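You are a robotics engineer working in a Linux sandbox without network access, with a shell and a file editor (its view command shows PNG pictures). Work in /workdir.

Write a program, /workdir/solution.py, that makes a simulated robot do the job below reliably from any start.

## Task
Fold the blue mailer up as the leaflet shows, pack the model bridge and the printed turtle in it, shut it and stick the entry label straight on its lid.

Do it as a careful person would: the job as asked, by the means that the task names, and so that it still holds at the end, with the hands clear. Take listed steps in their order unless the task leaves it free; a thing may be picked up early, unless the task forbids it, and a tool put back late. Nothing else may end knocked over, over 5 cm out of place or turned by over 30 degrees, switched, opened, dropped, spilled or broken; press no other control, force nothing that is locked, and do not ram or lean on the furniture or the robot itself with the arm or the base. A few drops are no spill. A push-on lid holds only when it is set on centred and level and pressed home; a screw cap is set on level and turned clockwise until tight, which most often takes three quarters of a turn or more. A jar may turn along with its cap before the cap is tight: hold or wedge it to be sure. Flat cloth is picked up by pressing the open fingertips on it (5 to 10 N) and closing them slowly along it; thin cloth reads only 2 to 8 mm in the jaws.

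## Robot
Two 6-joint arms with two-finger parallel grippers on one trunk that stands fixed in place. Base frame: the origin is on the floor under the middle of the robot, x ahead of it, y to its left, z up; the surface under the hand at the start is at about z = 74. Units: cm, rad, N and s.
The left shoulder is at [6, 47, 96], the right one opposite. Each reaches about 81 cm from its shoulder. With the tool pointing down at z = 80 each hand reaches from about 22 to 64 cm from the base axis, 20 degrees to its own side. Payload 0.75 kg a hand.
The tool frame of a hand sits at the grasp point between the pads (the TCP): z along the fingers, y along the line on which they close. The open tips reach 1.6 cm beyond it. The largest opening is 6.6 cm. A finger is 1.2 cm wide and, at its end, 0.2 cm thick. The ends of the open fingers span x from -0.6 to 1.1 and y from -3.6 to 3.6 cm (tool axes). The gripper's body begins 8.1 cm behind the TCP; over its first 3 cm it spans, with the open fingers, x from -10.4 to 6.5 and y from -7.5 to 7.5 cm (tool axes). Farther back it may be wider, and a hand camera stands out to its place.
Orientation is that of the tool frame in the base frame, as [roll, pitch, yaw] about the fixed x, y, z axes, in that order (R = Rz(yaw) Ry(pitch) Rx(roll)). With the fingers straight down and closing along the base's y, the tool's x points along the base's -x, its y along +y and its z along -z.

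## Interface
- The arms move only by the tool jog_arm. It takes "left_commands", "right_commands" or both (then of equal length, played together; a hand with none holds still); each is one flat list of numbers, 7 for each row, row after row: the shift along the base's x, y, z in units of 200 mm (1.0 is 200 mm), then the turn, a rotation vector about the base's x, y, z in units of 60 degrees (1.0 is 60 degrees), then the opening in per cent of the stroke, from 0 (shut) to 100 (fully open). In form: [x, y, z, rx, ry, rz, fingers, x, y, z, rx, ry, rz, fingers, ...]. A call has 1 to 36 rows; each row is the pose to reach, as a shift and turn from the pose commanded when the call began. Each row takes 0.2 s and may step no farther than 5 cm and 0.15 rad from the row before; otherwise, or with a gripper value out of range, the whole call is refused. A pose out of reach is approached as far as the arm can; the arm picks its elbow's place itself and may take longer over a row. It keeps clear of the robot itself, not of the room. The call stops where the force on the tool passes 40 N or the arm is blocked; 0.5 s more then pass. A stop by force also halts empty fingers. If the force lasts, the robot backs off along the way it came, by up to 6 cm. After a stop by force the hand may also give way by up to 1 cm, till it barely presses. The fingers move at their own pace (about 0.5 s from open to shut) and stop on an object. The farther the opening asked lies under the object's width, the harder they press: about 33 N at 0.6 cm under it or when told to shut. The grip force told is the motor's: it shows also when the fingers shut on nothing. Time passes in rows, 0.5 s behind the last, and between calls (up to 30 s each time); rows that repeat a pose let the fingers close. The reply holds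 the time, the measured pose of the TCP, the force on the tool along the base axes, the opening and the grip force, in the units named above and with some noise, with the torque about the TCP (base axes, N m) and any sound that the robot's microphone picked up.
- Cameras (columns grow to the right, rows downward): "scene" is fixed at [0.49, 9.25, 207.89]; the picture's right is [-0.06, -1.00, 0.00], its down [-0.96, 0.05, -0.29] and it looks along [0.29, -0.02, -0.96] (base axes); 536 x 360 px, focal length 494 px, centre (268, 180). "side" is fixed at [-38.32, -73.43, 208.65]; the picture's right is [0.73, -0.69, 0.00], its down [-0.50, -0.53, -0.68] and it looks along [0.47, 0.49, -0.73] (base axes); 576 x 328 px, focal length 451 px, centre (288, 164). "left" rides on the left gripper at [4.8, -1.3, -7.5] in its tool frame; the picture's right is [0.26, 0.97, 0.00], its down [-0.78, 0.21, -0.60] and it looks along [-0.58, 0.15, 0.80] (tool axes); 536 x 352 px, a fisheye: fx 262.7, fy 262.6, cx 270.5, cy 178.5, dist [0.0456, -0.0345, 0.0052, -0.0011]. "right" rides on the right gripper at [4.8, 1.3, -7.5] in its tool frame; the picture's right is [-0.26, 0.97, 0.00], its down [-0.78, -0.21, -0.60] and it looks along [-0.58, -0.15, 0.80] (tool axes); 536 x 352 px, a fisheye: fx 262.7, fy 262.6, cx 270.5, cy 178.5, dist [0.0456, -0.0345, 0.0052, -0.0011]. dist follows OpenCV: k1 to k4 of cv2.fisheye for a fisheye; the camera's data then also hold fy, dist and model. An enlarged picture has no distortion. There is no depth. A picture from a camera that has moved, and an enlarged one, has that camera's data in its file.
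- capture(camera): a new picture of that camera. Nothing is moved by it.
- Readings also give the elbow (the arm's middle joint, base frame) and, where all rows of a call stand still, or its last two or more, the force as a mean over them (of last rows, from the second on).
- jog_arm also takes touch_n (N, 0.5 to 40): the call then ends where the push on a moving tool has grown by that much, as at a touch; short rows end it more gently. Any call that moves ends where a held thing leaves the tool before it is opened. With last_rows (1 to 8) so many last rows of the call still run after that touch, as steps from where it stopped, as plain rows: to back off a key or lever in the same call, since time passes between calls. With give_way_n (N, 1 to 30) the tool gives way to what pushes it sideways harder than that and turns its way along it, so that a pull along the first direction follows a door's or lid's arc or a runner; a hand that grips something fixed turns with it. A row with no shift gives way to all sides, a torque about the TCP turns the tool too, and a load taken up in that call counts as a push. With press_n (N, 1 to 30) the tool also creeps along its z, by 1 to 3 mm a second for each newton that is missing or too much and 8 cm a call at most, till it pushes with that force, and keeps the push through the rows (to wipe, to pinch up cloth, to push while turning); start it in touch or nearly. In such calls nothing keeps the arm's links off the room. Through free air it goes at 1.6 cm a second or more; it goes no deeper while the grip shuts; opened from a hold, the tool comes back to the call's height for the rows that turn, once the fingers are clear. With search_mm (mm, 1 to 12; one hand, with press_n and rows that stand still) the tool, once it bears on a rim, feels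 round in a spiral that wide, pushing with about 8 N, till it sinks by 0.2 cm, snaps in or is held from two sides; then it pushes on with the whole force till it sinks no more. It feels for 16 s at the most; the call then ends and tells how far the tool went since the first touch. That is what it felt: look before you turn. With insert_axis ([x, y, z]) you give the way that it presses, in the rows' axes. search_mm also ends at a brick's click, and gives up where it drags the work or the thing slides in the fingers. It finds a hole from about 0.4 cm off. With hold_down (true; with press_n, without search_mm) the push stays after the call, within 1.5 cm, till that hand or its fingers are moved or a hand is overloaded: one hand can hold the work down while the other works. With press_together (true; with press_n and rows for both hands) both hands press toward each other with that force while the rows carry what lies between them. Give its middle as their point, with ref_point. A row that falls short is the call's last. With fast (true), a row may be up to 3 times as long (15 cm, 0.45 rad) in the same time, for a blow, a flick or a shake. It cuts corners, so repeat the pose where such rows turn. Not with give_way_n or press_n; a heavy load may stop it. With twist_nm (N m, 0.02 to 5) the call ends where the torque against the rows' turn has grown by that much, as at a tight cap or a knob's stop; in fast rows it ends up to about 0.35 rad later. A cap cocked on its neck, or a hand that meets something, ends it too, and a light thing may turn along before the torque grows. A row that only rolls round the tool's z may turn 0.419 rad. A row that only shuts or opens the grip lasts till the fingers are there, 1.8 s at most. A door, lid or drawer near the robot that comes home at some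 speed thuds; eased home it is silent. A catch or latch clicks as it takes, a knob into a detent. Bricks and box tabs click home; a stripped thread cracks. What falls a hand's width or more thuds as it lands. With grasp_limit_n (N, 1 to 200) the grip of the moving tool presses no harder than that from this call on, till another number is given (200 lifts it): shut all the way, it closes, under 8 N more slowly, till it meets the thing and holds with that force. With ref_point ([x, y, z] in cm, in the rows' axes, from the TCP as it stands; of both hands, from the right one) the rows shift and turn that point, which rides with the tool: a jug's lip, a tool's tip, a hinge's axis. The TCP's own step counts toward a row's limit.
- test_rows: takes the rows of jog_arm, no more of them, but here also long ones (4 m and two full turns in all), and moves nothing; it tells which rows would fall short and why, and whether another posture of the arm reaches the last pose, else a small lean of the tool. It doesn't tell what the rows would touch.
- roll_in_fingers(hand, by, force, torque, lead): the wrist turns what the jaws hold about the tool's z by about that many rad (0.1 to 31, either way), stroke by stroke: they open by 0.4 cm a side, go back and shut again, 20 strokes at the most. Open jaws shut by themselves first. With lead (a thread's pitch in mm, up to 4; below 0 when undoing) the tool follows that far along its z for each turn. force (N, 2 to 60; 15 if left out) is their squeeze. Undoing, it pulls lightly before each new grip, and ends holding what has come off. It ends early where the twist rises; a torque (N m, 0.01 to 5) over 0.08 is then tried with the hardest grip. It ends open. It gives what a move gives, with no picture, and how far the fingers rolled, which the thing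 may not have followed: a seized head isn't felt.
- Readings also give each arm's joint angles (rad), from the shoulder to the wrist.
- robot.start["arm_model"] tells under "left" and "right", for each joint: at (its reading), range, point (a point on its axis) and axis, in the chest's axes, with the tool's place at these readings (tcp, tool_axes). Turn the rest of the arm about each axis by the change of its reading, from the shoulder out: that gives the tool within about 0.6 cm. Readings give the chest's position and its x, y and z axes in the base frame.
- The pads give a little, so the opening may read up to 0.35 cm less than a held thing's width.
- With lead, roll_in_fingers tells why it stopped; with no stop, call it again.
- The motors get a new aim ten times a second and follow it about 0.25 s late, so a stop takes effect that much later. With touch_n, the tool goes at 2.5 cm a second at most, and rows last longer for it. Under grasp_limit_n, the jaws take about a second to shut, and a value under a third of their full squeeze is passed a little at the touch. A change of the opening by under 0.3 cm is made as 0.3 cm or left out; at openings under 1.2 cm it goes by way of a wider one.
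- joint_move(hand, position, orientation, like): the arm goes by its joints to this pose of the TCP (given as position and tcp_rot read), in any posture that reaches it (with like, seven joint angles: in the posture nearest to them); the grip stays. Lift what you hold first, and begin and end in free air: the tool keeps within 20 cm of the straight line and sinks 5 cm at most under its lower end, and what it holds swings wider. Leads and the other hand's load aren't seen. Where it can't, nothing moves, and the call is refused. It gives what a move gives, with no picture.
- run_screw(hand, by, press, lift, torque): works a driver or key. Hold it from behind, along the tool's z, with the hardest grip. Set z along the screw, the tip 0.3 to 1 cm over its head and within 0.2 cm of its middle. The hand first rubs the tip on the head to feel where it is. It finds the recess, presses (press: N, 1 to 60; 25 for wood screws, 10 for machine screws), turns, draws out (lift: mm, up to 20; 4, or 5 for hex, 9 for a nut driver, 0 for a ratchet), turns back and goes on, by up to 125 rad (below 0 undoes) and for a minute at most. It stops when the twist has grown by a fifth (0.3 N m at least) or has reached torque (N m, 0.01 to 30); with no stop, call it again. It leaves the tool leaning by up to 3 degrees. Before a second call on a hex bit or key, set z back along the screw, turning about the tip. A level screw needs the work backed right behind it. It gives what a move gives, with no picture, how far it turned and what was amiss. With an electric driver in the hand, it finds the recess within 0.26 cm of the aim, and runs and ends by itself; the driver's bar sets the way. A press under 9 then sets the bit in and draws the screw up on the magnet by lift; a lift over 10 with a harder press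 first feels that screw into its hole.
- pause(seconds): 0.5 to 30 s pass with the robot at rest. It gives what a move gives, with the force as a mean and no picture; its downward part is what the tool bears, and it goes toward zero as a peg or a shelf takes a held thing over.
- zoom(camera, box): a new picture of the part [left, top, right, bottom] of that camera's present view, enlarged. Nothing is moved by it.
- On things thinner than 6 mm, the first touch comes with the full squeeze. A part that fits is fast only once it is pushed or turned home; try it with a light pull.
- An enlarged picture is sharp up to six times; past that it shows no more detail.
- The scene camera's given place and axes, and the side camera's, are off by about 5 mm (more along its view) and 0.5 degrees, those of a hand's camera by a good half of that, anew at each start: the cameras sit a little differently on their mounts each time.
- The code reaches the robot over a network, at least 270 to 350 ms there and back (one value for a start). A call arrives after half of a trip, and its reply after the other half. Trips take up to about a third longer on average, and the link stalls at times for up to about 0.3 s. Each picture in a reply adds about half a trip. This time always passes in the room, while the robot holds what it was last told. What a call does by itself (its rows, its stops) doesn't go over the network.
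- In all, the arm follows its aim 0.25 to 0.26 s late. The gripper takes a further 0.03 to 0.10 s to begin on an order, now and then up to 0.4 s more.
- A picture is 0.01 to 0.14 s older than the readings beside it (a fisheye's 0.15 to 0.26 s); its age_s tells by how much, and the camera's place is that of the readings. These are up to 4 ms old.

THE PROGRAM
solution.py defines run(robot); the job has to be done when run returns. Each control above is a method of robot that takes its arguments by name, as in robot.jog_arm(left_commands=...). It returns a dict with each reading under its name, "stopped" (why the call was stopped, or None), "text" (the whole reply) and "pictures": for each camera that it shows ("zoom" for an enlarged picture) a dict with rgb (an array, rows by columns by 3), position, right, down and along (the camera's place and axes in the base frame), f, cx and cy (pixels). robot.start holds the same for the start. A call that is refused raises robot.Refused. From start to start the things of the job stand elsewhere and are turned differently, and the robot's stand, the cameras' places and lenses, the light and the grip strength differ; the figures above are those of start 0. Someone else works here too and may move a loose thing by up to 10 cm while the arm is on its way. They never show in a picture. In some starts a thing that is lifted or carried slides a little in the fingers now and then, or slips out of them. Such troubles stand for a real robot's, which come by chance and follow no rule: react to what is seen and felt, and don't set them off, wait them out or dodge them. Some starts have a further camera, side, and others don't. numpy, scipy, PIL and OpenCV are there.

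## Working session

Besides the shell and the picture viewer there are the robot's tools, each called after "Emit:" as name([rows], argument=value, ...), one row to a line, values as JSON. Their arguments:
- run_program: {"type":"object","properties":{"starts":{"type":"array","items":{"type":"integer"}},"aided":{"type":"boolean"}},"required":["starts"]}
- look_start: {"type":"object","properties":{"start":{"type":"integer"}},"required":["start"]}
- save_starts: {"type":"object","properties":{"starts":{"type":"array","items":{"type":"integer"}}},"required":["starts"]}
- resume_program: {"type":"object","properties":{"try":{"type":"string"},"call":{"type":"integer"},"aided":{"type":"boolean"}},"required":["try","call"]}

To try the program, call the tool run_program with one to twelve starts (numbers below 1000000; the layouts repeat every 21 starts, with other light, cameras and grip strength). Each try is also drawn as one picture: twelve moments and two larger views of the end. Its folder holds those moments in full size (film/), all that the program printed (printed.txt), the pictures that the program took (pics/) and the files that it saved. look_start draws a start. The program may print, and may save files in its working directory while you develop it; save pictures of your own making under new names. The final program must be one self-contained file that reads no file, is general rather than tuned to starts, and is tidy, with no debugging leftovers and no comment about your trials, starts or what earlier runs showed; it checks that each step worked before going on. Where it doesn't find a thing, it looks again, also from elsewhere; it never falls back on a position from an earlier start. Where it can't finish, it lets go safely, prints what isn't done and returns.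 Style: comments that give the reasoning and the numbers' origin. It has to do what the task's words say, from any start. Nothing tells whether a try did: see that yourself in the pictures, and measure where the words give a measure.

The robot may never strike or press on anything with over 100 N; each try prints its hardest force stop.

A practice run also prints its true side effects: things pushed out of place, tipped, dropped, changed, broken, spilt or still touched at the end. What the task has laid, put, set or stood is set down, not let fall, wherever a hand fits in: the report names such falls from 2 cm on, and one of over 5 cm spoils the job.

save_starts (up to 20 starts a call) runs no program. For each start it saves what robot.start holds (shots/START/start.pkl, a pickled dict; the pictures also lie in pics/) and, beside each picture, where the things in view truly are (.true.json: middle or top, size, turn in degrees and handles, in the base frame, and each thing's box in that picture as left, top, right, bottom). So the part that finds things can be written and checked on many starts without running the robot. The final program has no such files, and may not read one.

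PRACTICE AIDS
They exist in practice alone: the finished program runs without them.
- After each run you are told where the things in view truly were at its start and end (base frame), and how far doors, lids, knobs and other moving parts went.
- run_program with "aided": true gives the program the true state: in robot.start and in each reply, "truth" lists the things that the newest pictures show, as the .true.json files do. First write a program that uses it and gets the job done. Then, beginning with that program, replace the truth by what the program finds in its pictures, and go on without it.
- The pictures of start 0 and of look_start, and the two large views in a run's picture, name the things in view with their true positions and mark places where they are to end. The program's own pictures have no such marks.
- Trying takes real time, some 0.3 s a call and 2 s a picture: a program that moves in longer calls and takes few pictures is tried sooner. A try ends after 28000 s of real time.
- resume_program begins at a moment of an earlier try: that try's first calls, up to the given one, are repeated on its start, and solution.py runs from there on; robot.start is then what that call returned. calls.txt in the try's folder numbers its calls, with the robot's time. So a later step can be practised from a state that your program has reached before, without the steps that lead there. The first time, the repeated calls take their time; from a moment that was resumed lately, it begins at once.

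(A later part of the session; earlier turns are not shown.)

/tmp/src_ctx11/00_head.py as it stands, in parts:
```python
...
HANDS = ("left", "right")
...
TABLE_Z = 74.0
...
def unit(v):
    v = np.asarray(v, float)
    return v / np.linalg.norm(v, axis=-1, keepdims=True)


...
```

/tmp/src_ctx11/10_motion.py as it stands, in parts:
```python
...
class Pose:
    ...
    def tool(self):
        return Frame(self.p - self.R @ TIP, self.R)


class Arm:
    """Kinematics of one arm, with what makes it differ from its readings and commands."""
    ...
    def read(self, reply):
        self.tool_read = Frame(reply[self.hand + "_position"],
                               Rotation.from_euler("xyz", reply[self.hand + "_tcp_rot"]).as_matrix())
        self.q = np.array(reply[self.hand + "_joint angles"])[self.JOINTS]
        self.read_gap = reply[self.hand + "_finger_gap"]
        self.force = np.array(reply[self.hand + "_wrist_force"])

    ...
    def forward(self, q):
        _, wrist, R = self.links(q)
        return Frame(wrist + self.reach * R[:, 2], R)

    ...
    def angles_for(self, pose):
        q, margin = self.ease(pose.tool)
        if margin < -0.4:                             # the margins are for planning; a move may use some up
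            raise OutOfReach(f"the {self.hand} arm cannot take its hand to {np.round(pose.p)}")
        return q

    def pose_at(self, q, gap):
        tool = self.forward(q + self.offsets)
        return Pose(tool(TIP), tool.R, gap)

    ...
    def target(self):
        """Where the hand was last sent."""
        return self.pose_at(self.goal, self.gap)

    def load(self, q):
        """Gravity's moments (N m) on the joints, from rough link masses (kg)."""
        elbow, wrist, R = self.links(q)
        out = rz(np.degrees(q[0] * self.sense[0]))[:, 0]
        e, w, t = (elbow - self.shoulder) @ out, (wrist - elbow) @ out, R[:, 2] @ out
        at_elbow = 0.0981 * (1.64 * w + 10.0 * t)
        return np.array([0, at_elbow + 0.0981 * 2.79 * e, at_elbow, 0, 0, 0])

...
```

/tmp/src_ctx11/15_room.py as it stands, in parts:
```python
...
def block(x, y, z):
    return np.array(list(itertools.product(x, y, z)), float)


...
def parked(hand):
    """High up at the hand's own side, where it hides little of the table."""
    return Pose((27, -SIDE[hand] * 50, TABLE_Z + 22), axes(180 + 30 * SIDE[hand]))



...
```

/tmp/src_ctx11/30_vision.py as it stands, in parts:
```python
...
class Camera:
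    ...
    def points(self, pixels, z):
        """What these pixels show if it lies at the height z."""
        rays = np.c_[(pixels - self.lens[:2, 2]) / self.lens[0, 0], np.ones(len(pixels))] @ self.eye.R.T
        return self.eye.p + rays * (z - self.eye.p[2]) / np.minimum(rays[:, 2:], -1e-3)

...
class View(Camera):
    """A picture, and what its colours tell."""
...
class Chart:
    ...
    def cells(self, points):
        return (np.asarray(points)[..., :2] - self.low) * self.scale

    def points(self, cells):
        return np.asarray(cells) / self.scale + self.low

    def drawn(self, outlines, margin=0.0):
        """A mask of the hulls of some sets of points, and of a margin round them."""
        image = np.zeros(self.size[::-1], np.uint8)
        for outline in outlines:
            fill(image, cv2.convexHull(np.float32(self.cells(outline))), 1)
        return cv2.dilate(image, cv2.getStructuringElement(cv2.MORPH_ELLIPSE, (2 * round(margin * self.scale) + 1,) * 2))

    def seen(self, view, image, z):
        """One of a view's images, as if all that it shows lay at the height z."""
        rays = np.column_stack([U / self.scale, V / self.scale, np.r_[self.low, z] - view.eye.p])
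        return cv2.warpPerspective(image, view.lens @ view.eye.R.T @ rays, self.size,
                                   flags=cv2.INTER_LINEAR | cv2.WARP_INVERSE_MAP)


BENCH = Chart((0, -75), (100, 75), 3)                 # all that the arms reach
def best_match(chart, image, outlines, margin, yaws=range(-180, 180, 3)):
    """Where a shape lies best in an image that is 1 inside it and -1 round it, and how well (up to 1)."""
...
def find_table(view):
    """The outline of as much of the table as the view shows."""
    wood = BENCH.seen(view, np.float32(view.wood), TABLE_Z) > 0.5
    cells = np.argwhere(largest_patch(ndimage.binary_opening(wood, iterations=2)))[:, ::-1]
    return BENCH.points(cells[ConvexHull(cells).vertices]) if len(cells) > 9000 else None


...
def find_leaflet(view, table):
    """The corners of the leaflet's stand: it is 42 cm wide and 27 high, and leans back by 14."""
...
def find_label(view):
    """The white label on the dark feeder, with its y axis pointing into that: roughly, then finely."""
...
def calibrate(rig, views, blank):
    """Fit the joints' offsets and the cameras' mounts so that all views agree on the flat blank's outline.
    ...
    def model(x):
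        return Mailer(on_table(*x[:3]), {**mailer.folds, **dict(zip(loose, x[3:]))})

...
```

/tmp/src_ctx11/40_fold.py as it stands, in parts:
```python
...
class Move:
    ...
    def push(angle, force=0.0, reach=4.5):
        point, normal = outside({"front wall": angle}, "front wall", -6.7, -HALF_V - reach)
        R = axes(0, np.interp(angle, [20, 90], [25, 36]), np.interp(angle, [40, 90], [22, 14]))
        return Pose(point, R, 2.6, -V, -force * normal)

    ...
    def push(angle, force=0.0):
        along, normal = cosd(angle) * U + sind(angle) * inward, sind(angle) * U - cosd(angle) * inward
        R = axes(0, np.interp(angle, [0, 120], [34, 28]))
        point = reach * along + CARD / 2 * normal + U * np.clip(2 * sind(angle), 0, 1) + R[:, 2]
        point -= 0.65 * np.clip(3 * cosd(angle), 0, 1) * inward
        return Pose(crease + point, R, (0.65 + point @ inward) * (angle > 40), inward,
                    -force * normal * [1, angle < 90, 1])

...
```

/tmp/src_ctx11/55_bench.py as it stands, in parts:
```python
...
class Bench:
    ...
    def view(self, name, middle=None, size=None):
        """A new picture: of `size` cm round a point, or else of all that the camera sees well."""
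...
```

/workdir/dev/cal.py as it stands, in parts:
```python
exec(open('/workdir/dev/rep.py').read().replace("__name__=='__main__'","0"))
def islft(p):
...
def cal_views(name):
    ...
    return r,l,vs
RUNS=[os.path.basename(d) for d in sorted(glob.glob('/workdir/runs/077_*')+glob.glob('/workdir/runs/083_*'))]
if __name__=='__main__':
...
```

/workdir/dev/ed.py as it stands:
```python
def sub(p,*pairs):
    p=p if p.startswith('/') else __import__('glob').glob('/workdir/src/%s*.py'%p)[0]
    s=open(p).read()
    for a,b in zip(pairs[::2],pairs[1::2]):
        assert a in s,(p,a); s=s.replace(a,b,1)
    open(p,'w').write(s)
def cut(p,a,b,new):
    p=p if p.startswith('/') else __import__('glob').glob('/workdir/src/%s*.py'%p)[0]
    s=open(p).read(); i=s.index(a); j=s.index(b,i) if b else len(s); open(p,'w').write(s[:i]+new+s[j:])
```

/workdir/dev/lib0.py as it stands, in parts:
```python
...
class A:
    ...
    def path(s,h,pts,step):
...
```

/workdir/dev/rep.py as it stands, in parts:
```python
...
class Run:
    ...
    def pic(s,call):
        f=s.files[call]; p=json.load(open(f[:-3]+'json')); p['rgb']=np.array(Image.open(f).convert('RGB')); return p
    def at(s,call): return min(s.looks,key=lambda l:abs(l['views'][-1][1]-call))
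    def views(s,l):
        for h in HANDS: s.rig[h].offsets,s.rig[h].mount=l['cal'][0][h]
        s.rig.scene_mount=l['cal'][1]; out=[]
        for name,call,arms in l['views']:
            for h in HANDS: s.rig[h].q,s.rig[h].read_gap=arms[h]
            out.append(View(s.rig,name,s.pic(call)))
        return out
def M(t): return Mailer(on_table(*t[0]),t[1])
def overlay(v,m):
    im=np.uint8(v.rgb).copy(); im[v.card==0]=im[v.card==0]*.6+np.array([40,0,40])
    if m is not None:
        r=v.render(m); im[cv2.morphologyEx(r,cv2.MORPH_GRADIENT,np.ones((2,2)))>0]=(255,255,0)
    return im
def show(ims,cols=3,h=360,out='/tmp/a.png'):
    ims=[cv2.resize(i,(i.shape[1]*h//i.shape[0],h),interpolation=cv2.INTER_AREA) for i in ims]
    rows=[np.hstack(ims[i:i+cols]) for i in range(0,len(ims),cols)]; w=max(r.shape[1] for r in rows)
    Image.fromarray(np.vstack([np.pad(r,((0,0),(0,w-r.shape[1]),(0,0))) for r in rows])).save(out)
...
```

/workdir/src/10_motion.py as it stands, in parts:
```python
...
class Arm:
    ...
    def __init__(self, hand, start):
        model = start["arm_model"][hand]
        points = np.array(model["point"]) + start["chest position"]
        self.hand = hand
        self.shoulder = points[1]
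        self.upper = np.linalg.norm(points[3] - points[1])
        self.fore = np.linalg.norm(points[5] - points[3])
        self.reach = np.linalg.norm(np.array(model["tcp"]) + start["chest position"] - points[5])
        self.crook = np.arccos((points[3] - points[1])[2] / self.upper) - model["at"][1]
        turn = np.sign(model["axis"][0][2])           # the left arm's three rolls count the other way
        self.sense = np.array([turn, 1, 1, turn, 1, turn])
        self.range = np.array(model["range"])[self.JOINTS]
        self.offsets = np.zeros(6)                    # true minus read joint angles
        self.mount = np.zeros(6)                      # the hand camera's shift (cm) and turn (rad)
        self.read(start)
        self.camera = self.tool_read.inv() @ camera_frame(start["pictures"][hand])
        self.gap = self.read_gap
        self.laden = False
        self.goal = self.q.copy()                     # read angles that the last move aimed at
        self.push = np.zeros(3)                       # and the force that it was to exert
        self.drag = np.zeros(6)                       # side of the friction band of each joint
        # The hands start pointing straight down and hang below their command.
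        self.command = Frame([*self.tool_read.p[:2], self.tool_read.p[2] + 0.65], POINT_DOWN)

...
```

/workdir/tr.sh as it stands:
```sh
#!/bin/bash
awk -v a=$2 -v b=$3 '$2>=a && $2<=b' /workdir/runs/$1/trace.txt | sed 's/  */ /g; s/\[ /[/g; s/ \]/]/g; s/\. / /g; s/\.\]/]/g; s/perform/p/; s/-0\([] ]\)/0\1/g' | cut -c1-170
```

View /workdir/runs/086_start5/film.png

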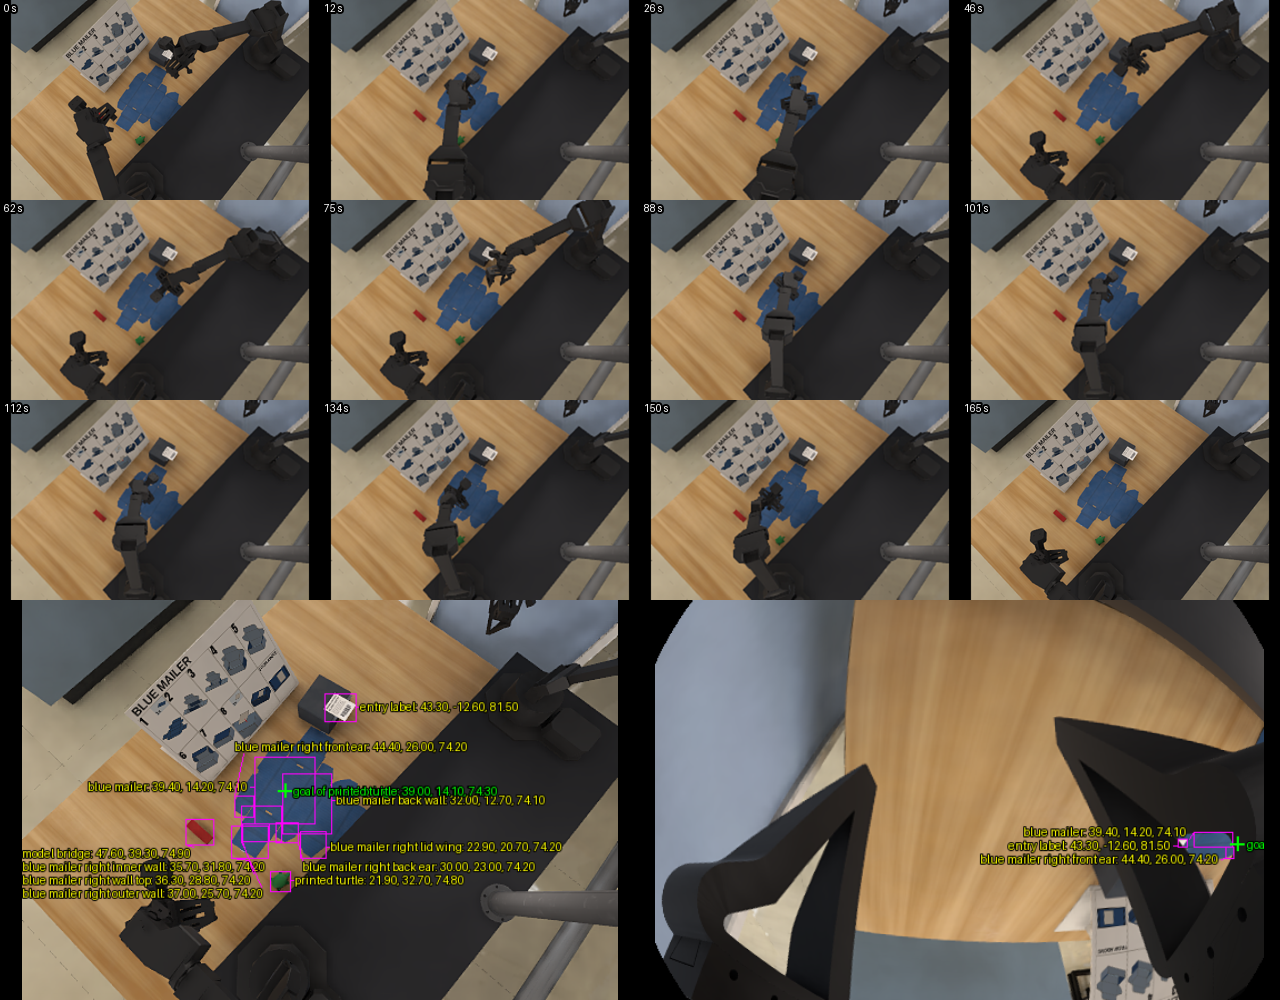

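```bash
cd /workdir
python3 - <<'E'
exec(open('dev/ed.py').read())
sub('10',"self.crook = np.arccos((points[3] - points[1])[2] / self.upper) - model[\"at\"][1]",
"bend = np.arccos(unit(points[3] - points[1]) @ unit(points[5] - points[3]))\n        self.crook = model[\"at\"][3] - bend             # the elbow sits ahead of the upper arm's line")
E
OMP_NUM_THREADS=1 python3 - <<'E'
import glob,pickle
exec(''.join(open(f).read() for f in sorted(glob.glob('/workdir/src/*.py'))))
c=[];e=[]
for i in range(40):
    s=pickle.load(open(f'/workdir/shots/{i}/start.pkl','rb'))
    for h in HANDS:
        a=Arm(h,s); c.append(a.crook); e.append(np.linalg.norm(a.forward(a.q).p-a.tool_read.p))
print(np.min(c),np.max(c),np.max(e))
E
cat dev/rep.py | head -40
```

```text
0.19538127636329317 0.19635851757518097 0.11362084586484356
import sys,pickle,glob,json,os,numpy as np,time
from PIL import Image
exec(''.join(open(f).read() for f in sorted(glob.glob('/workdir/src/*.py'))))
np.set_printoptions(suppress=True,precision=2,linewidth=200)
def ab(n): return 'lid' if n=='lid' else ''.join(w[0] for w in n.split())
class Run:
    def __init__(s,name):
        s.d=sorted(glob.glob('/workdir/runs/%s'%name))[-1]; st=int(s.d.split('start')[1]); s.looks=[]
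        class R: start=pickle.load(open(s.d+'/start.pkl' if os.path.exists(s.d+'/start.pkl') else f'/workdir/shots/{st}/start.pkl','rb'))
        s.rig=Rig(R); z=[int(l.split()[0]) for l in open(s.d+'/calls.txt') if 'zoom' in l]
        s.files=dict(zip(z[::-1],sorted(glob.glob(s.d+'/pics/*zoom.png'),key=lambda f:-int(f.split('/')[-1].split('_')[0]))))
        with open(s.d+'/looks.pkl','rb') as f:
            while 1:
                try: s.looks.append(pickle.load(f))
                except EOFError: break
    def pic(s,call):
        f=s.files[call]; p=json.load(open(f[:-3]+'json')); p['rgb']=np.array(Image.open(f).convert('RGB')); return p
    def at(s,call): return min(s.looks,key=lambda l:abs(l['views'][-1][1]-call))
    def views(s,l):
        for h in HANDS: s.rig[h].offsets,s.rig[h].mount=l['cal'][0][h]
        s.rig.scene_mount=l['cal'][1]; out=[]
        for name,call,arms in l['views']:
            for h in HANDS: s.rig[h].q,s.rig[h].read_gap=arms[h]
            out.append(View(s.rig,name,s.pic(call)))
        return out
def M(t): return Mailer(on_table(*t[0]),t[1])
def overlay(v,m):
    im=np.uint8(v.rgb).copy(); im[v.card==0]=im[v.card==0]*.6+np.array([40,0,40])
    if m is not None:
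        r=v.render(m); im[cv2.morphologyEx(r,cv2.MORPH_GRADIENT,np.ones((2,2)))>0]=(255,255,0)
    return im
def show(ims,cols=3,h=360,out='/tmp/a.png'):
    ims=[cv2.resize(i,(i.shape[1]*h//i.shape[0],h),interpolation=cv2.INTER_AREA) for i in ims]
    rows=[np.hstack(ims[i:i+cols]) for i in range(0,len(ims),cols)]; w=max(r.shape[1] for r in rows)
    Image.fromarray(np.vstack([np.pad(r,((0,0),(0,w-r.shape[1]),(0,0))) for r in rows])).save(out)
def tr(l): return {n:l['truth']['blue mailer '+n]['now'] for n in PANELS if 'blue mailer '+n in l['truth']}
if __name__=='__main__':
    ims=[]
    for a in sys.argv[1:]:
        n,cs=a.split(':'); r=Run(n)
```

```bash
cd /workdir; cat > dev/st.py <<'E'
import io,zlib,pickle
def states(name):
    f=open('/workdir/runs/%s/states.pkl'%name,'rb')
    while 1:
        try: n,i,b=pickle.load(f)
        except EOFError: return
        g=io.BytesIO(zlib.decompress(b)); g.readline(); u=pickle.Unpickler(g); u.persistent_load=lambda k: None if k=='robot' else globals()[k]
        yield n,u.load()
def state(name,call): return next(j for n,j in states(name) if n>=call)
E
cat > /tmp/k.py <<'E'
exec(open('/workdir/dev/cal.py').read().split("if __name__=='__main__':\n  ims")[0]); exec(open('/workdir/dev/st.py').read())
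for name in sys.argv[1:]:
    r,l,vs=cal_views(name); C={h:[] for h in HANDS}
    for n,j in states(name):
        for h in HANDS:
            a=j.rig[h]
            if a.push[2]<-15 and a.target.p[2]<74.7 and a.force[2]>14: C[h].append((a.q.copy(),a.read_gap))
    for FW in (0,1):
        b,m=calibrate(r.rig,vs,M(l['guess']).frame); o=[]
        for h in HANDS:
            z=np.array([r.rig[h].pose_at(q,g).tool(block((-.35,.85),(-g/2-.2,g/2+.2),[1.6]))[:,2].min()-74.28 for q,g in C[h]])
            o+=['%s n%d %.2f±%.2f'%(h[0],len(z),np.median(z),z.std()),r.rig[h].mount[:3]]
        print(name,FW,'%.2f'%m,*o)
E
export OMP_NUM_THREADS=1; (python3 /tmp/k.py 083_start0 083_start11 083_start3 > /tmp/o1 2>&1 & python3 /tmp/k.py 083_start4 083_start5 083_start6 > /tmp/o2 2>&1; wait); cat /tmp/o1 /tmp/o2 | grep -v Warn
```

```text
083_start0 0 0.39 l n3 0.03±0.03 [-0.12 -0.23  0.09] r n21 0.01±0.04 [-0.29  0.12  0.12]
083_start0 1 0.40 l n3 -0.03±0.05 [-0.11 -0.19 -0.  ] r n21 -0.01±0.04 [-0.2   0.16  0.12]
083_start11 0 0.35 l n14 0.13±0.06 [ 0.01 -0.04 -0.16] r n30 0.16±0.07 [ 0.18 -0.25 -0.04]
083_start11 1 0.30 l n14 -0.02±0.07 [-0.02 -0.02 -0.39] r n30 0.08±0.07 [ 0.35 -0.26 -0.21]
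083_start3 0 0.44 l n2 0.16±0.04 [ 0.09 -0.23  0.14] r n2 -0.11±0.01 [ 0.    0.08 -0.08]
083_start3 1 0.44 l n2 0.05±0.04 [ 0.22 -0.14  0.11] r n2 -0.12±0.01 [ 0.09  0.12 -0.05]
  return _methods._mean(a, axis=axis, dtype=dtype,
  ret = ret.dtype.type(ret / rcount)
  ret = _var(a, axis=axis, dtype=dtype, out=out, ddof=ddof,
  arrmean = um.true_divide(arrmean, div, out=arrmean,
  ret = ret.dtype.type(ret / rcount)
083_start4 0 0.36 l n11 0.03±0.05 [-0.12 -0.08  0.03] r n26 0.10±0.05 [-0.19 -0.18  0.05]
083_start4 1 0.38 l n11 -0.03±0.06 [-0.06 -0.01  0.01] r n26 -0.01±0.05 [-0.26 -0.12 -0.06]
083_start5 0 0.29 l n0 nan±nan [-0.02 -0.07 -0.11] r n76 0.06±0.04 [ 0.06 -0.1   0.06]
083_start5 1 0.30 l n0 nan±nan [-0.05 -0.08 -0.18] r n76 0.02±0.04 [ 0.03 -0.09  0.03]
083_start6 0 0.43 l n4 0.31±0.06 [ 0.02  0.   -0.19] r n22 0.04±0.05 [0.03 0.19 0.04]
083_start6 1 0.41 l n4 0.12±0.05 [ 0.06  0.12 -0.46] r n22 -0.04±0.05 [ 0.13  0.2  -0.08]
```

```bash
cd /workdir; cat runs/083_start3/log.txt | cut -c1-220; ./tr.sh 083_start3 1 24 | cut -c1-120;  ./tr.sh 083_start3 60 95
```

```text
== 0: call 52, 100 s sim, 83 real
  carried 63 bridge (46.0 50.0 180)
  !! 69 right hand out of reach, approached as far as the arm can: row 6 (row 6: the arm would meet the robot's body; short by 0.5 cm and 
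  !! 70 right hand out of reach, approached as far as the arm can: row 1 (row 1: the arm would meet the robot's body; short by 1.7 cm and 
  !! 90 right hand out of reach, approached as far as the arm can: row 2 (row 2: the arm would meet the robot's body; short by 1.5 cm and 
  P 94 Once more: the hands find no hold by which to slide the blank.
  P 97 Once more: the hands find no hold by which to slide the blank.
  P 99 Once more: the hands find no hold by which to slide the blank.
  P 101 Once more: the hands find no hold by which to slide the blank.
  P 102 Once more: the lid's wing does not come off the table.
  P 104 Once more: the hands find no hold by which to slide the blank.
  P 106 Once more: the hands find no hold by which to slide the blank.
  P 108 Once more: the hands find no hold by which to slide the blank.
  P 110 Once more: the hands find no hold by which to slide the blank.
  P 111 Once more: the lid's wing does not come off the table.
  P 113 Once more: the hands find no hold by which to slide the blank.
  P 115 Once more: the hands find no hold by which to slide the blank.
  P 117 Once more: the hands find no hold by which to slide the blank.
  P 119 Once more: the hands find no hold by which to slide the blank.
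  P 120 Once more: the lid's wing does not come off the table.
FAIL 1 fold the back wall up 121 Trouble('the back wall does not stay up') back_wall:1883
 m 1 f l [27 50 96] e[0 -0.1 -0.3] F[4 0 2] g6.6 | r [27 -50 96] e[0 0.1 0.2] F[6 -1 2] g6.6
 m 4 f l [36 35 99] e[0.1 0 -0.2] F[-5 3 -1] g6.6
 m 6 f l [45 15 99] e[0.1 -0.1 0.5] F[1 0 2] g6.6
 m 7 f l [45 15 99] e[0.1 0 -1.2] F[12 -11 2] g6.6
 m 8 f l [45 15 99] e[0 0 0.4] F[2 -3 2] g6.6
 m 10 f r [36 -35 99] e[0 0 0.2] F[-6 -4 -2] g6.6
 m 12 f l [27 50 96] e[-0.1 0 0.1] F[4 0 2] g6.6 | r [27 -50 96] e[0.1 0.1 0.1] F[5 0 2] g6.6
 m 15 f l [-6.9 -3.5 17] e[-0.1 0 0.3] F[1 -7 0] g6.6
 m 17 f l [-11 1 12] e[0 -0.1 0] F[0 1 3] g6.6
 m 19 f l [-10.7 -8.2 12] e[-0.1 -0.2 0] F[-3 6 -3] g6.6
 m 21 f l [-2.2 -0.9 12] e[0.1 -0.1 0.1] F[-1 -8 -1] g6.6
 m 23 f l [1.8 -5.5 14] e[0 0 0] F[1 8 -1] g6.6
FAIL 1 fold the back wall up 121 Trouble('the back wall does not stay up') back_wall:1883
 m 60 f l [-34.8 -26.9 3] e[0 -0.1 0.1] F[-1 0 3] g2.5
 m 61 f l [-34.8 -26.9 0.5] e[0 -0.1 0] F[0 -1 5] g2.5
 m 62 f l [-34.8 -26.9 0.4] e[0 -0.1 0] F[-1 0 2] g3.3
 m 63 f l [-34.8 -26.9 3.4] e[0 -0.1 0] F[-1 0 -5] g3.3
 carried 63 bridge (46.0 50.0 180)
 m 64 f l [-18 2.5 2.5] e[0.3 -0.2 -0.1] F[3 -6 3] g1.0 | r [5 -2.5 2.5] e[-0.1 -0.1 0] F[8 3 3] g1.0
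 l 67 (35.7 7.2 -141) a0.95 e(0.0 0.2 -0)
 m 68 f l [-18 2.3 0.5] e[0.1 0 0.1] F[3 -7 20] g1.0 | r [5 -2.7 0.5] e[-0.2 0 -0.1] F[1 0 20] g1.0
 !! 69 right hand out of reach, approached as far as the arm can: row 6 (row 6: the arm would meet the robot's body; short by 0.5 cm and 
 m 69 f l [-17.5 0.3 0.7] e[0 0 0] F[-4 11 11] g1.0 | r [5.2 -3.7 0.4] e[0 0 0] F[-1 8 19] g1.1
 !! 70 right hand out of reach, approached as far as the arm can: row 1 (row 1: the arm would meet the robot's body; short by 1.7 cm and 
 m 70 f l [-17.4 -0.8 0.7] e[0 0 0] F[-2 8 0] g1.1 | r [5.4 -4.1 0.4] e[0 0 0] F[2 9 17] g1.1
 l 73 (34.6 8.2 -139) a0.95 e(-0.1 0.2 -0)
 m 74 f l [-18 2.5 2.5] e[-0.1 -0.7 -0.2] F[-1 0 -4] g1.0 | r [5 -2.5 2.5] e[2.6 -2.1 -2.2] F[-10 -4 -2] g1.1
 m 75 f l [-17.9 2.5 2.5] e[-0.3 -0.2 0.3] F[0 -2 -2] g1.0 | r [5 -2.5 2.5] e[3.1 -1.9 -2.1] F[2 1 -3] g1.0
 m 76 f l [-17.9 2.5 2.5] e[-0.2 -0.1 0.3] F[1 -1 -1] g1.0 | r [5 -2.5 2.5] e[2.3 -1.6 -1.2] F[3 2 -3] g1.0
 m 77 f l [-17.9 2.5 2.5] e[-0.1 -0.1 0.3] F[1 -2 0] g1.0 | r [5 -2.5 2.5] e[1.3 -1.3 -0.1] F[6 2 -1] g1.0
 m 78 f l [-17.9 2.5 2.5] e[-0.1 0 0.3] F[2 -4 0] g1.0 | r [5 -2.5 2.5] e[0.7 -0.9 0.4] F[8 4 1] g1.0
 l 81 (32.7 8.1 -138) a0.96 e(-0.1 0.2 -0)
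 m 82 f l [-18 2.5 2.5] e[0.3 -0.3 -0.9] F[-3 7 -3] g1.0 | r [5 -2.5 2.5] e[0.3 -0.7 -0.8] F[-10 -5 -4] g1.0
 m 83 f l [-17.9 2.5 2.5] e[0.4 -0.3 -0.6] F[-1 3 -4] g1.0 | r [5 -2.5 2.5] e[0.2 -0.4 -0.6] F[-9 -3 -4] g1.0
 m 84 f l [-18 2.5 2.5] e[0.4 -0.3 -0.5] F[-1 1 -4] g1.0 | r [5 -2.5 2.5] e[0.2 -0.2 -0.3] F[-9 -3 -5] g1.0
 m 85 f l [-17.9 2.5 2.5] e[0.1 0 -0.2] F[-1 -1 -4] g1.0 | r [5 -2.5 2.5] e[0.1 -0.1 -0.1] F[-7 -4 -4] g1.0
 l 88 (32.7 8.0 -138) a0.96 e(-0.1 0.2 -0)
 m 89 f l [-18 2.5 0.5] e[-0.1 0.1 0.2] F[4 -10 22] g1.0 | r [5 -2.5 0.5] e[0.2 0.1 -0.1] F[3 2 25] g1.0
 !! 90 right hand out of reach, approached as far as the arm can: row 2 (row 2: the arm would meet the robot's body; short by 1.5 cm and 
 m 90 f l [-18.1 2.5 0.7] e[0 0 0] F[1 -2 28] g1.0 | r [5.2 -2.5 0.3] e[0 0 0] F[4 7 23] g1.1
 m 91 f l [-18.1 2.5 3.7] e[0 -1.8 -2.9] F[-2 7 -5] g1.0 | r [5.2 -2.5 3.3] e[2.1 -1.5 -2.6] F[-10 -4 -4] g1.0
 l 94 (32.2 8.2 -136) a0.95 e(-0.1 0.2 0)
 P 94 Once more: the hands find no hold by which to slide the blank.
 m 95 f l [-25 -33.8 22] e[0.3 -2.1 -3.2] F[-5 2 0] g1.0 | r [43.9 38.6 22] e[2.5 -1.6 -3.1] F[-1 -1 -5] g1.0
```

```bash
cd /workdir; grep -E '^(69|70|90) ' runs/083_start3/calls.txt | cut -c1-600; grep -h "out of reach" runs/0[0-4]*/printed.txt runs/0[0-4]*/log.txt 2>/dev/null | awk '{ if (length($0)>200) print }' | head -3 | cut -c1-700; cat > /tmp/k.py <<'E'
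exec(open('/workdir/dev/rep.py').read().replace("__name__=='__main__'","0")); exec(open('/workdir/dev/st.py').read())
r=Run('083_start3')
for h in HANDS: r.rig[h].q=r.rig[h].angles_for(parked(h))
v=View(r.rig,'scene',r.pic(2)); t=find_table(v); print(t is not None, find_leaflet(v,t) is not None, find_label(v))
l=r.at(94); vs=r.views(l)
show([np.uint8(v.rgb),overlay(vs[0],M(l['fit']))],2,480)
E
python3 /tmp/k.py
```

```text
69 151.2 s jog_arm
70 152.2 s jog_arm
90 175.5 s jog_arm
True False <__main__.Frame object at 0x7f4a57286030>
```

View /tmp/a.png

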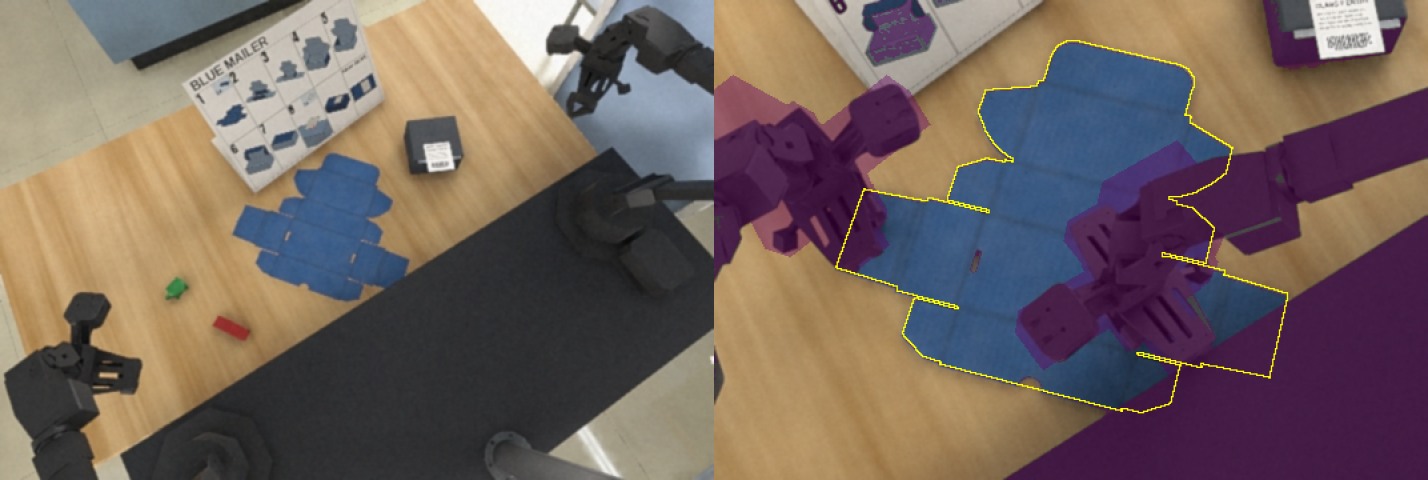

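```bash
cd /workdir; cat > /tmp/k.py <<'E'
exec(open('/workdir/dev/rep.py').read().replace("__name__=='__main__'","0"))
def lf(view,table):
    paper = np.float32(view.light > 0.6) - 2 * view.wood - (view.card > 0)
    foot = [(0, -21), (9, -21), (9, 21), (0, 21)]
    im=BENCH.seen(view, paper, TABLE_Z) * BENCH.drawn([table])
    return (*best_match(BENCH, im, [foot], 3, range(-45, 46)),im)
ims=[]
for name in [os.path.basename(d) for d in sorted(glob.glob('/workdir/runs/077_*')+glob.glob('/workdir/runs/083_*'))]:
    r=Run(name)
    for h in HANDS: r.rig[h].q=r.rig[h].angles_for(parked(h))
    v=View(r.rig,'scene',r.pic(2)); t=find_table(v); p,m,im=lf(v,t); print(name,p.p,round(p.yaw),round(m,2))
    if name in('083_start3','083_start0','083_start5'):
        im=cv2.cvtColor(np.uint8(np.clip(im*80+160,0,255)),cv2.COLOR_GRAY2RGB); cv2.polylines(im,[np.int32(BENCH.cells(p([(0, -21,0), (9, -21,0), (9, 21,0), (0, 21,0)])))],True,(255,0,0)); ims.append(im)
show(ims,3,450)
E
python3 /tmp/k.py
```

```text
077_start1 [66.33 13.67 74.  ] 3 0.46
077_start13 [64.    1.33 74.  ] -12 0.43
077_start2 [66. -4. 74.] -3 0.44
077_start5 [58.    7.33 74.  ] 6 0.47
077_start7 [59.33 -4.   74.  ] -10 0.43
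077_start9 [59. -7. 74.] 13 0.42
083_start0 [65.67 -1.67 74.  ] 2 0.45
083_start11 [75.33  5.67 74.  ] -5 0.42
083_start3 [ 9.33 32.33 74.  ] 0 0.2
083_start4 [75.67 -1.   74.  ] -2 0.44
083_start5 [58.    7.33 74.  ] 6 0.47
083_start6 [58.67  4.67 74.  ] -11 0.49
```

View /tmp/a.png

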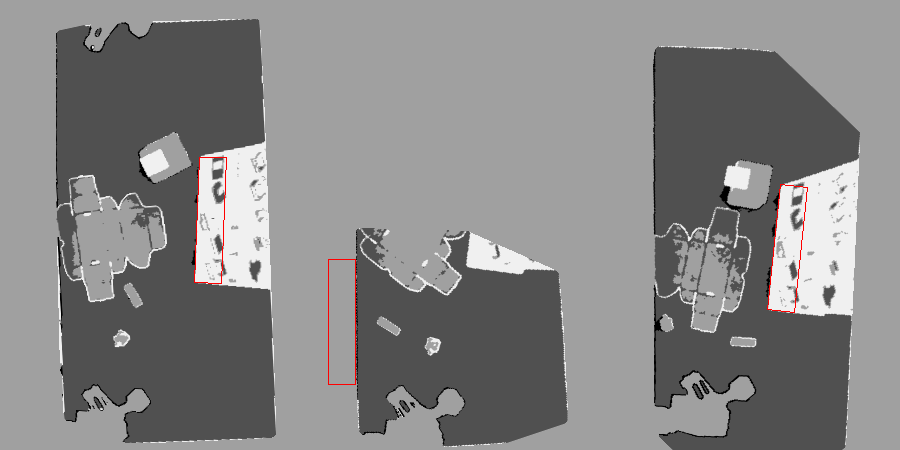

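```bash
cd /workdir; grep -n "== 12" runs/083_start0/log.txt; ./tr.sh 083_start0 $(grep "== 12" runs/083_start0/log.txt | sed 's/.*call \([0-9]*\).*/\1/') 9999 | head -34; ./tr.sh 083_start4 $(grep "== 12" runs/083_start4/log.txt | sed 's/.*call \([0-9]*\).*/\1/') 9999 | head -30
```

```text
45:== 12: call 429, 960 s sim, 1307 real
== 4: call 207, 484 s sim, 606 real
== 5: call 265, 610 s sim, 786 real
== 6: call 316, 715 s sim, 945 real
== 7: call 327, 736 s sim, 967 real
== 8: call 347, 784 s sim, 1004 real
 L 429 (30.8 -16.3 -112) a0.98 e(0.1 -0.2 0) lid=-60 rlw=88/88
 m 431 f l [-2.5 -5.1 3.4] e[-0.1 0.3 0.3] F[-3 -3 25] g0.2 | r [13.7 8 16] e[0.1 0.1 -0.2] F[-4 5 0] g4.0
 m 432 f l [-14.4 -2.4 3.6] e[0.2 -0.2 0] F[-4 -6 8] g0.2
 m 433 f l [-14.4 -2.4 3.4] e[0.2 -0.1 0.2] F[-5 -8 28] g0.2
 l 436 (38.1 -5.1 -94) a0.98 e(0.1 -0.1 -1)
 slide 436 (39.0 -4.5 -90) got (38.1 -5.1 -94)
 m 438 f l [-2.8 -4.4 8.4] e[-0.1 -0.1 -0.3] F[0 0 -5] g4.0
 l 441 (39.1 -5.4 -96) a0.98 e(0.2 -0.1 -0)
 m 442 f l [-8.3 0 7.5] e[0 -0.1 -0.5] F[1 1 2] g0.0 | r [7.5 11 13.8] e[0 0 0] F[5 -7 0] g6.3
 m 443 f l [-8.3 0 7.5] e[-0.1 0 -0.5] F[1 1 0] g0.0 | r [7.5 11 13.8] e[0 0 0] F[5 -7 0] g6.3
 m 444 f l [-8.3 0 7.5] e[-0.1 0 -0.5] F[2 3 -1] g0.0 | r [7.5 11 13.8] e[0 0 0] F[5 -7 1] g6.3
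 m 445 f l [-8.3 0 7.5] e[-0.1 -0.1 -0.5] F[1 5 -3] g0.0 | r [7.5 11 13.8] e[0 0 0] F[6 -6 0] g6.3
 m 446 f l [-8.3 0 7.5] e[-0.2 -0.1 -0.7] F[2 4 -4] g0.0 | r [7.5 11 13.8] e[0 0 0] F[3 -4 0] g6.3
 l 449 (39.2 -5.4 -96) a0.98 e(0.1 -0.0 -0)
 m 450 f l [-8.3 0 7.5] e[-0.1 -0.2 -0.7] F[1 2 -4] g0.0
 m 451 f l [-8.4 0 6.3] e[-0.2 -0.3 -0.3] F[0 0 11] g0.0
 m 452 f l [-8.4 0 6.3] e[-0.1 -0.3 -0.2] F[2 0 8] g0.0 | r [-0.5 -2.1 13.7] e[0 -0.5 0] F[-2 1 1] g6.6
 m 453 f l [-8.4 0 6.3] e[-0.1 -0.3 -0.2] F[1 1 9] g0.0 | r [-0.5 -1.4 8.9] e[0.5 0.4 0] F[-7 3 -1] g6.3
 m 454 f l [-8.4 0 6.3] e[-0.1 -0.4 -0.3] F[1 1 10] g0.0 | r [-0.5 -0.9 8.4] e[0.4 0.2 -0.1] F[-7 2 -1] g4.4
 m 455 f l [-8.4 0 6.3] e[-0.1 -0.4 -0.3] F[2 1 9] g0.0 | r [-0.5 -1.3 6.7] e[0.3 0.5 0.2] F[-1 0 6] g4.6
 m 456 f l [-8.4 0 6.3] e[-0.1 -0.4 -0.3] F[1 1 8] g0.0 | r [-0.5 -3.6 6.3] e[0.4 1.7 1.1] F[5 0 17] g4.7
 !! 457 stopped in row 9 (right hand): FORCE at 40 N 
 m 458 f l [-8.4 0 6.3] e[-0.1 -0.2 -0.2] F[-2 -1 20] g0.0
 m 458 f l [-8.4 0 6.3] e[-0.1 -0.2 -0.2] F[-2 -1 20] g0.0 | r [-0.4 -1.7 8.8] e[-0.1 0.1 0.2] F[0 0 2] g3.1
 m 459 f l [-11.2 0 8.3] e[-0.1 -0.2 -0.5] F[3 6 -5] g0.0
 m 460 f r [-0.5 -3.3 11] e[0.1 1.3 1.4] F[-1 4 4] g0.7
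 m 461 f l [-53.9 -17.5 22] e[0 -0.2 -0.3] F[-1 4 1] g0.0 | r [45.6 -7.8 22] e[0.1 0.1 0.1] F[-1 1 -3] g0.4
 m 465 f r [29.7 1.2 25] e[0 0 -0.2] F[4 -4 -1] g6.6
 L 468 (27.8 -48.8 -155) a0.00 e(3.7 1.6 1) lid=58/12* tf=88/103*
== 4: call 236, 525 s sim, 667 real
== 5: call 276, 611 s sim, 799 real
== 6: call 327, 725 s sim, 974 real
== 7: call 339, 750 s sim, 995 real
== 8: call 359, 794 s sim, 1036 real
 L 446 (39.0 9.2 -112) a0.99 e(0.0 -0.1 -0) lid=-41 rlw=91/91
 m 448 f l [-2.3 -4.5 3.4] e[-0.2 -0.1 -0.1] F[-1 -2 21] g0.2 | r [40.4 10.1 16] e[-0.1 0.1 -0.1] F[-4 5 -1] g4.1
 m 449 f l [13.5 -1.7 3.7] e[0 -0.1 -0.2] F[-3 -5 3] g0.2
 m 450 f l [13.5 -1.7 3.4] e[0 0 -0.1] F[-6 -6 22] g0.2
 l 453 (37.1 -4.7 -84) a0.98 e(0.1 0.0 -1)
 slide 453 (37.0 -4.5 -85) got (37.1 -4.7 -84)
 m 455 f l [-2.5 -4.5 8.4] e[0.1 -0.1 0] F[2 0 -5] g4.0
 l 458 (37.9 -4.7 -86) a0.97 e(0.0 0.1 -0)
 m 459 f l [-8.3 0 7.5] e[0 0.1 0] F[1 1 3] g0.0 | r [7.5 9.3 15.9] e[0 0 0.2] F[5 -8 -1] g6.4
 l 462 (37.9 -4.8 -86) a0.98 e(0.1 0.1 -0)
 m 463 f l [-8.4 0 7.5] e[-0.1 0.1 -0.2] F[1 2 0] g0.0
 m 464 f l [-8.3 0 6.3] e[0 -0.2 -0.2] F[-3 -3 18] g0.0
 m 465 f l [-8.3 0 6.3] e[0 -0.2 -0.2] F[-2 -3 17] g0.0 | r [-0.5 -2.1 13.7] e[-0.3 -0.4 -0.1] F[-1 2 3] g6.4
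 m 466 f l [-8.3 0 6.3] e[0 -0.2 -0.2] F[-1 -2 17] g0.0 | r [-0.5 -1.4 8.9] e[0.1 0.3 0] F[-7 3 0] g6.2
 m 467 f l [-8.3 0 6.3] e[0 -0.2 -0.2] F[-1 -2 17] g0.0 | r [-0.5 -0.9 8.4] e[0.1 0.2 0] F[-5 3 -2] g4.3
 m 468 f l [-8.3 0 6.3] e[0 -0.2 -0.2] F[-2 -2 17] g0.0 | r [-0.5 -1.3 6.7] e[0 0.3 0.2] F[-1 0 7] g4.7
 m 469 f l [-8.3 0 6.3] e[0 -0.2 -0.2] F[-1 -2 17] g0.0 | r [-0.5 -3.6 6.3] e[0.5 0.5 -0.2] F[0 1 7] g4.2
 m 470 f l [-8.3 0 6.3] e[0 -0.1 -0.3] F[-2 -2 16] g0.0 | r [-0.5 -3.3 6.1] e[0.2 -0.1 -0.1] F[4 -3 16] g0.0
 m 471 f l [-11.2 0 8.3] e[0 0 -0.2] F[5 3 -5] g0.0 | r [-0.5 -3.3 6.1] e[0.1 -0.1 -0.1] F[3 -2 15] g0.0
 m 472 f r [-0.5 -3.3 11] e[0 0.1 0] F[0 0 -3] g0.0
 m 473 f l [-55.4 -7.1 22] e[0 0.1 0] F[0 1 -4] g0.0 | r [44.4 -14 22] e[-0.2 -0.1 0] F[-1 2 -5] g0.0
 L 474 (37.8 -4.7 -87) a0.99 e(0.1 -0.1 0) lid=91 tf=88
 l 475 (37.8 -4.7 -87) a0.99 e(0.2 -0.1 0)
 label_in 476 None
 m 479 f r [29.2 2.6 8.2] e[-0.1 0 0] F[1 -2 4] g2.9
```

```bash
cd /workdir; awk '$2>=300 && $2<=430' runs/083_start11/log.txt | cut -c1-150
```

```text
== 3: call 236, 544 s sim, 650 real
  L 305 (38.2 4.5 -90) a0.97 e(0.0 -0.2 0) riw=17/18
  L 315 (38.3 4.4 -90) a0.98 e(0.1 -0.1 -0) row=41
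  !! 328 heard: click
  L 333 (38.6 4.6 -88) a0.98 e(0.1 0.0 0) bw=90/88 row=90/90 rwt=66/86* riw=34/94*
  L 356 (38.8 5.3 -88) a0.98 e(-0.3 0.0 -0) liw=21/17
  L 366 (38.8 5.2 -88) a0.98 e(-0.2 0.0 -1) low=-7
  l 371 (38.8 5.2 -88) a0.98 e(-0.2 0.1 -0) liw=33/17*
  L 376 (38.8 5.2 -88) a0.98 e(-0.2 0.1 -0) low=-5
  l 381 (38.8 5.2 -88) a0.98 e(-0.2 0.1 -0) liw=33/18*
  L 386 (38.8 5.2 -88) a0.98 e(-0.2 0.1 -0) low=-7
  P 386 Once more: the left side wall does not stay up.
  l 404 (39.8 5.7 -85) a0.98 e(-0.2 0.1 -1) liw=34/18*
  L 409 (39.8 5.6 -85) a0.98 e(-0.1 0.1 -1) low=-6
  l 414 (39.8 5.7 -85) a0.98 e(-0.1 0.1 -1) liw=33/18*
  L 419 (39.8 5.6 -85) a0.98 e(-0.1 0.1 -1) low=-7
  l 424 (39.8 5.6 -85) a0.98 e(-0.1 0.1 -1) liw=33/18*
  L 429 (39.8 5.6 -85) a0.98 e(-0.1 0.1 -1) low=31 lwt=0/16* liw=41/20*
```

```bash
cd /workdir; ./tr.sh 083_start11 305 315 | grep -v ==; ./tr.sh 083_start11 356 376 | grep -v ==; ./tr.sh 083_start11 420 429; python3 dev/rep.py 083_start11:356,371
```

```text
 L 305 (38.2 4.5 -90) a0.97 e(0.0 -0.2 0) riw=17/18
 m 307 f l [-2.5 -5 3.4] e[0.2 0.4 0] F[0 0 18] g0.2 | r [20.9 0 4.3] e[0 -0.1 -0.1] F[-1 0 4] g3.5
 l 310 (38.3 4.5 -90) a0.97 e(0.0 -0.1 -1)
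 m 311 f l [-2.5 -5 3.4] e[0.2 0.4 0] F[0 0 18] g0.2 | r [4.6 0 10.4] e[-0.1 -0.1 -0.1] F[8 -5 1] g3.5
 m 312 f l [-2.5 -5 3.4] e[0.2 0.4 0] F[0 2 19] g0.2 | r [14.3 0 14.3] e[0 0.2 0.1] F[-1 1 -4] g3.5
 L 315 (38.3 4.4 -90) a0.98 e(0.1 -0.1 -0) row=41
 L 356 (38.8 5.3 -88) a0.98 e(-0.3 0.0 -0) liw=21/17
 m 358 f l [-20.9 0 4.3] e[0 0 0.1] F[0 -1 2] g3.5 | r [2.8 -4.8 3.4] e[-0.1 0 0.2] F[2 -4 20] g0.2
 l 361 (38.8 5.2 -88) a0.97 e(-0.2 0.0 -0)
 m 362 f l [-4.6 0 10.4] e[0.3 -0.3 -0.2] F[-4 -5 0] g3.5 | r [2.8 -4.8 3.4] e[-0.1 -0.1 0.2] F[2 -2 21] g0.2
 m 363 f l [-14.3 0 14.3] e[-0.1 0.2 0] F[0 1 -3] g3.5 | r [2.8 -4.8 3.4] e[-0.2 0 0.3] F[1 -3 20] g0.2
 L 366 (38.8 5.2 -88) a0.98 e(-0.2 0.0 -1) low=-7
 m 368 f l [-20.9 0 4.3] e[-0.2 0 0] F[0 1 3] g3.5 | r [2.7 -4.8 3.4] e[-0.2 0 0.3] F[2 -3 20] g0.2
 l 371 (38.8 5.2 -88) a0.98 e(-0.2 0.1 -0) liw=33/17*
 m 372 f l [-4.6 0 10.4] e[0.4 -0.4 -0.1] F[-4 -4 1] g3.5 | r [2.8 -4.8 3.4] e[-0.2 0 0.2] F[0 -2 20] g0.2
 m 373 f l [-14.3 0 14.3] e[0.1 0.3 -0.1] F[1 0 -4] g3.5 | r [2.8 -4.8 3.4] e[-0.2 0 0.2] F[2 -2 21] g0.2
 L 376 (38.8 5.2 -88) a0.98 e(-0.2 0.1 -0) low=-5
 m 421 f l [-20.9 0 4.3] e[0 0.2 0.2] F[0 1 3] g3.5 | r [2.7 -5 3.4] e[-0.2 0.1 0.2] F[-4 2 19] g0.2
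 l 424 (39.8 5.6 -85) a0.98 e(-0.1 0.1 -1) liw=33/18*
 m 425 f l [-4.6 0 10.4] e[0.2 -0.1 -0.1] F[-5 -4 2] g3.5 | r [2.7 -5 3.4] e[-0.3 0.1 0.1] F[-1 1 20] g0.2
 m 426 f l [-14.3 0 14.3] e[-0.1 0.1 -0.2] F[2 0 -4] g3.5 | r [2.7 -5 3.4] e[-0.2 0.1 0.1] F[-1 1 19] g0.2
 L 429 (39.8 5.6 -85) a0.98 e(-0.1 0.1 -1) low=31 lwt=0/16* liw=41/20*
[('scene', 354), ('left', 355), ('right', 356)] fw=90/90 bw=90/89 lid=-55/ lfe=71/70 lbe=96/95 liw=21/17 rfe=82/89 rbe=88/89 row=90/90 rwt=90/86 riw=90/94
[('scene', 369), ('left', 370), ('right', 371)] fw=90/90 bw=91/89 lid=-57/ lfe=73/71 lbe=96/ low=-3/0 liw=33/17 rfe=82/89 rbe=88/89 row=90/90 rwt=90/86 riw=90/94
```

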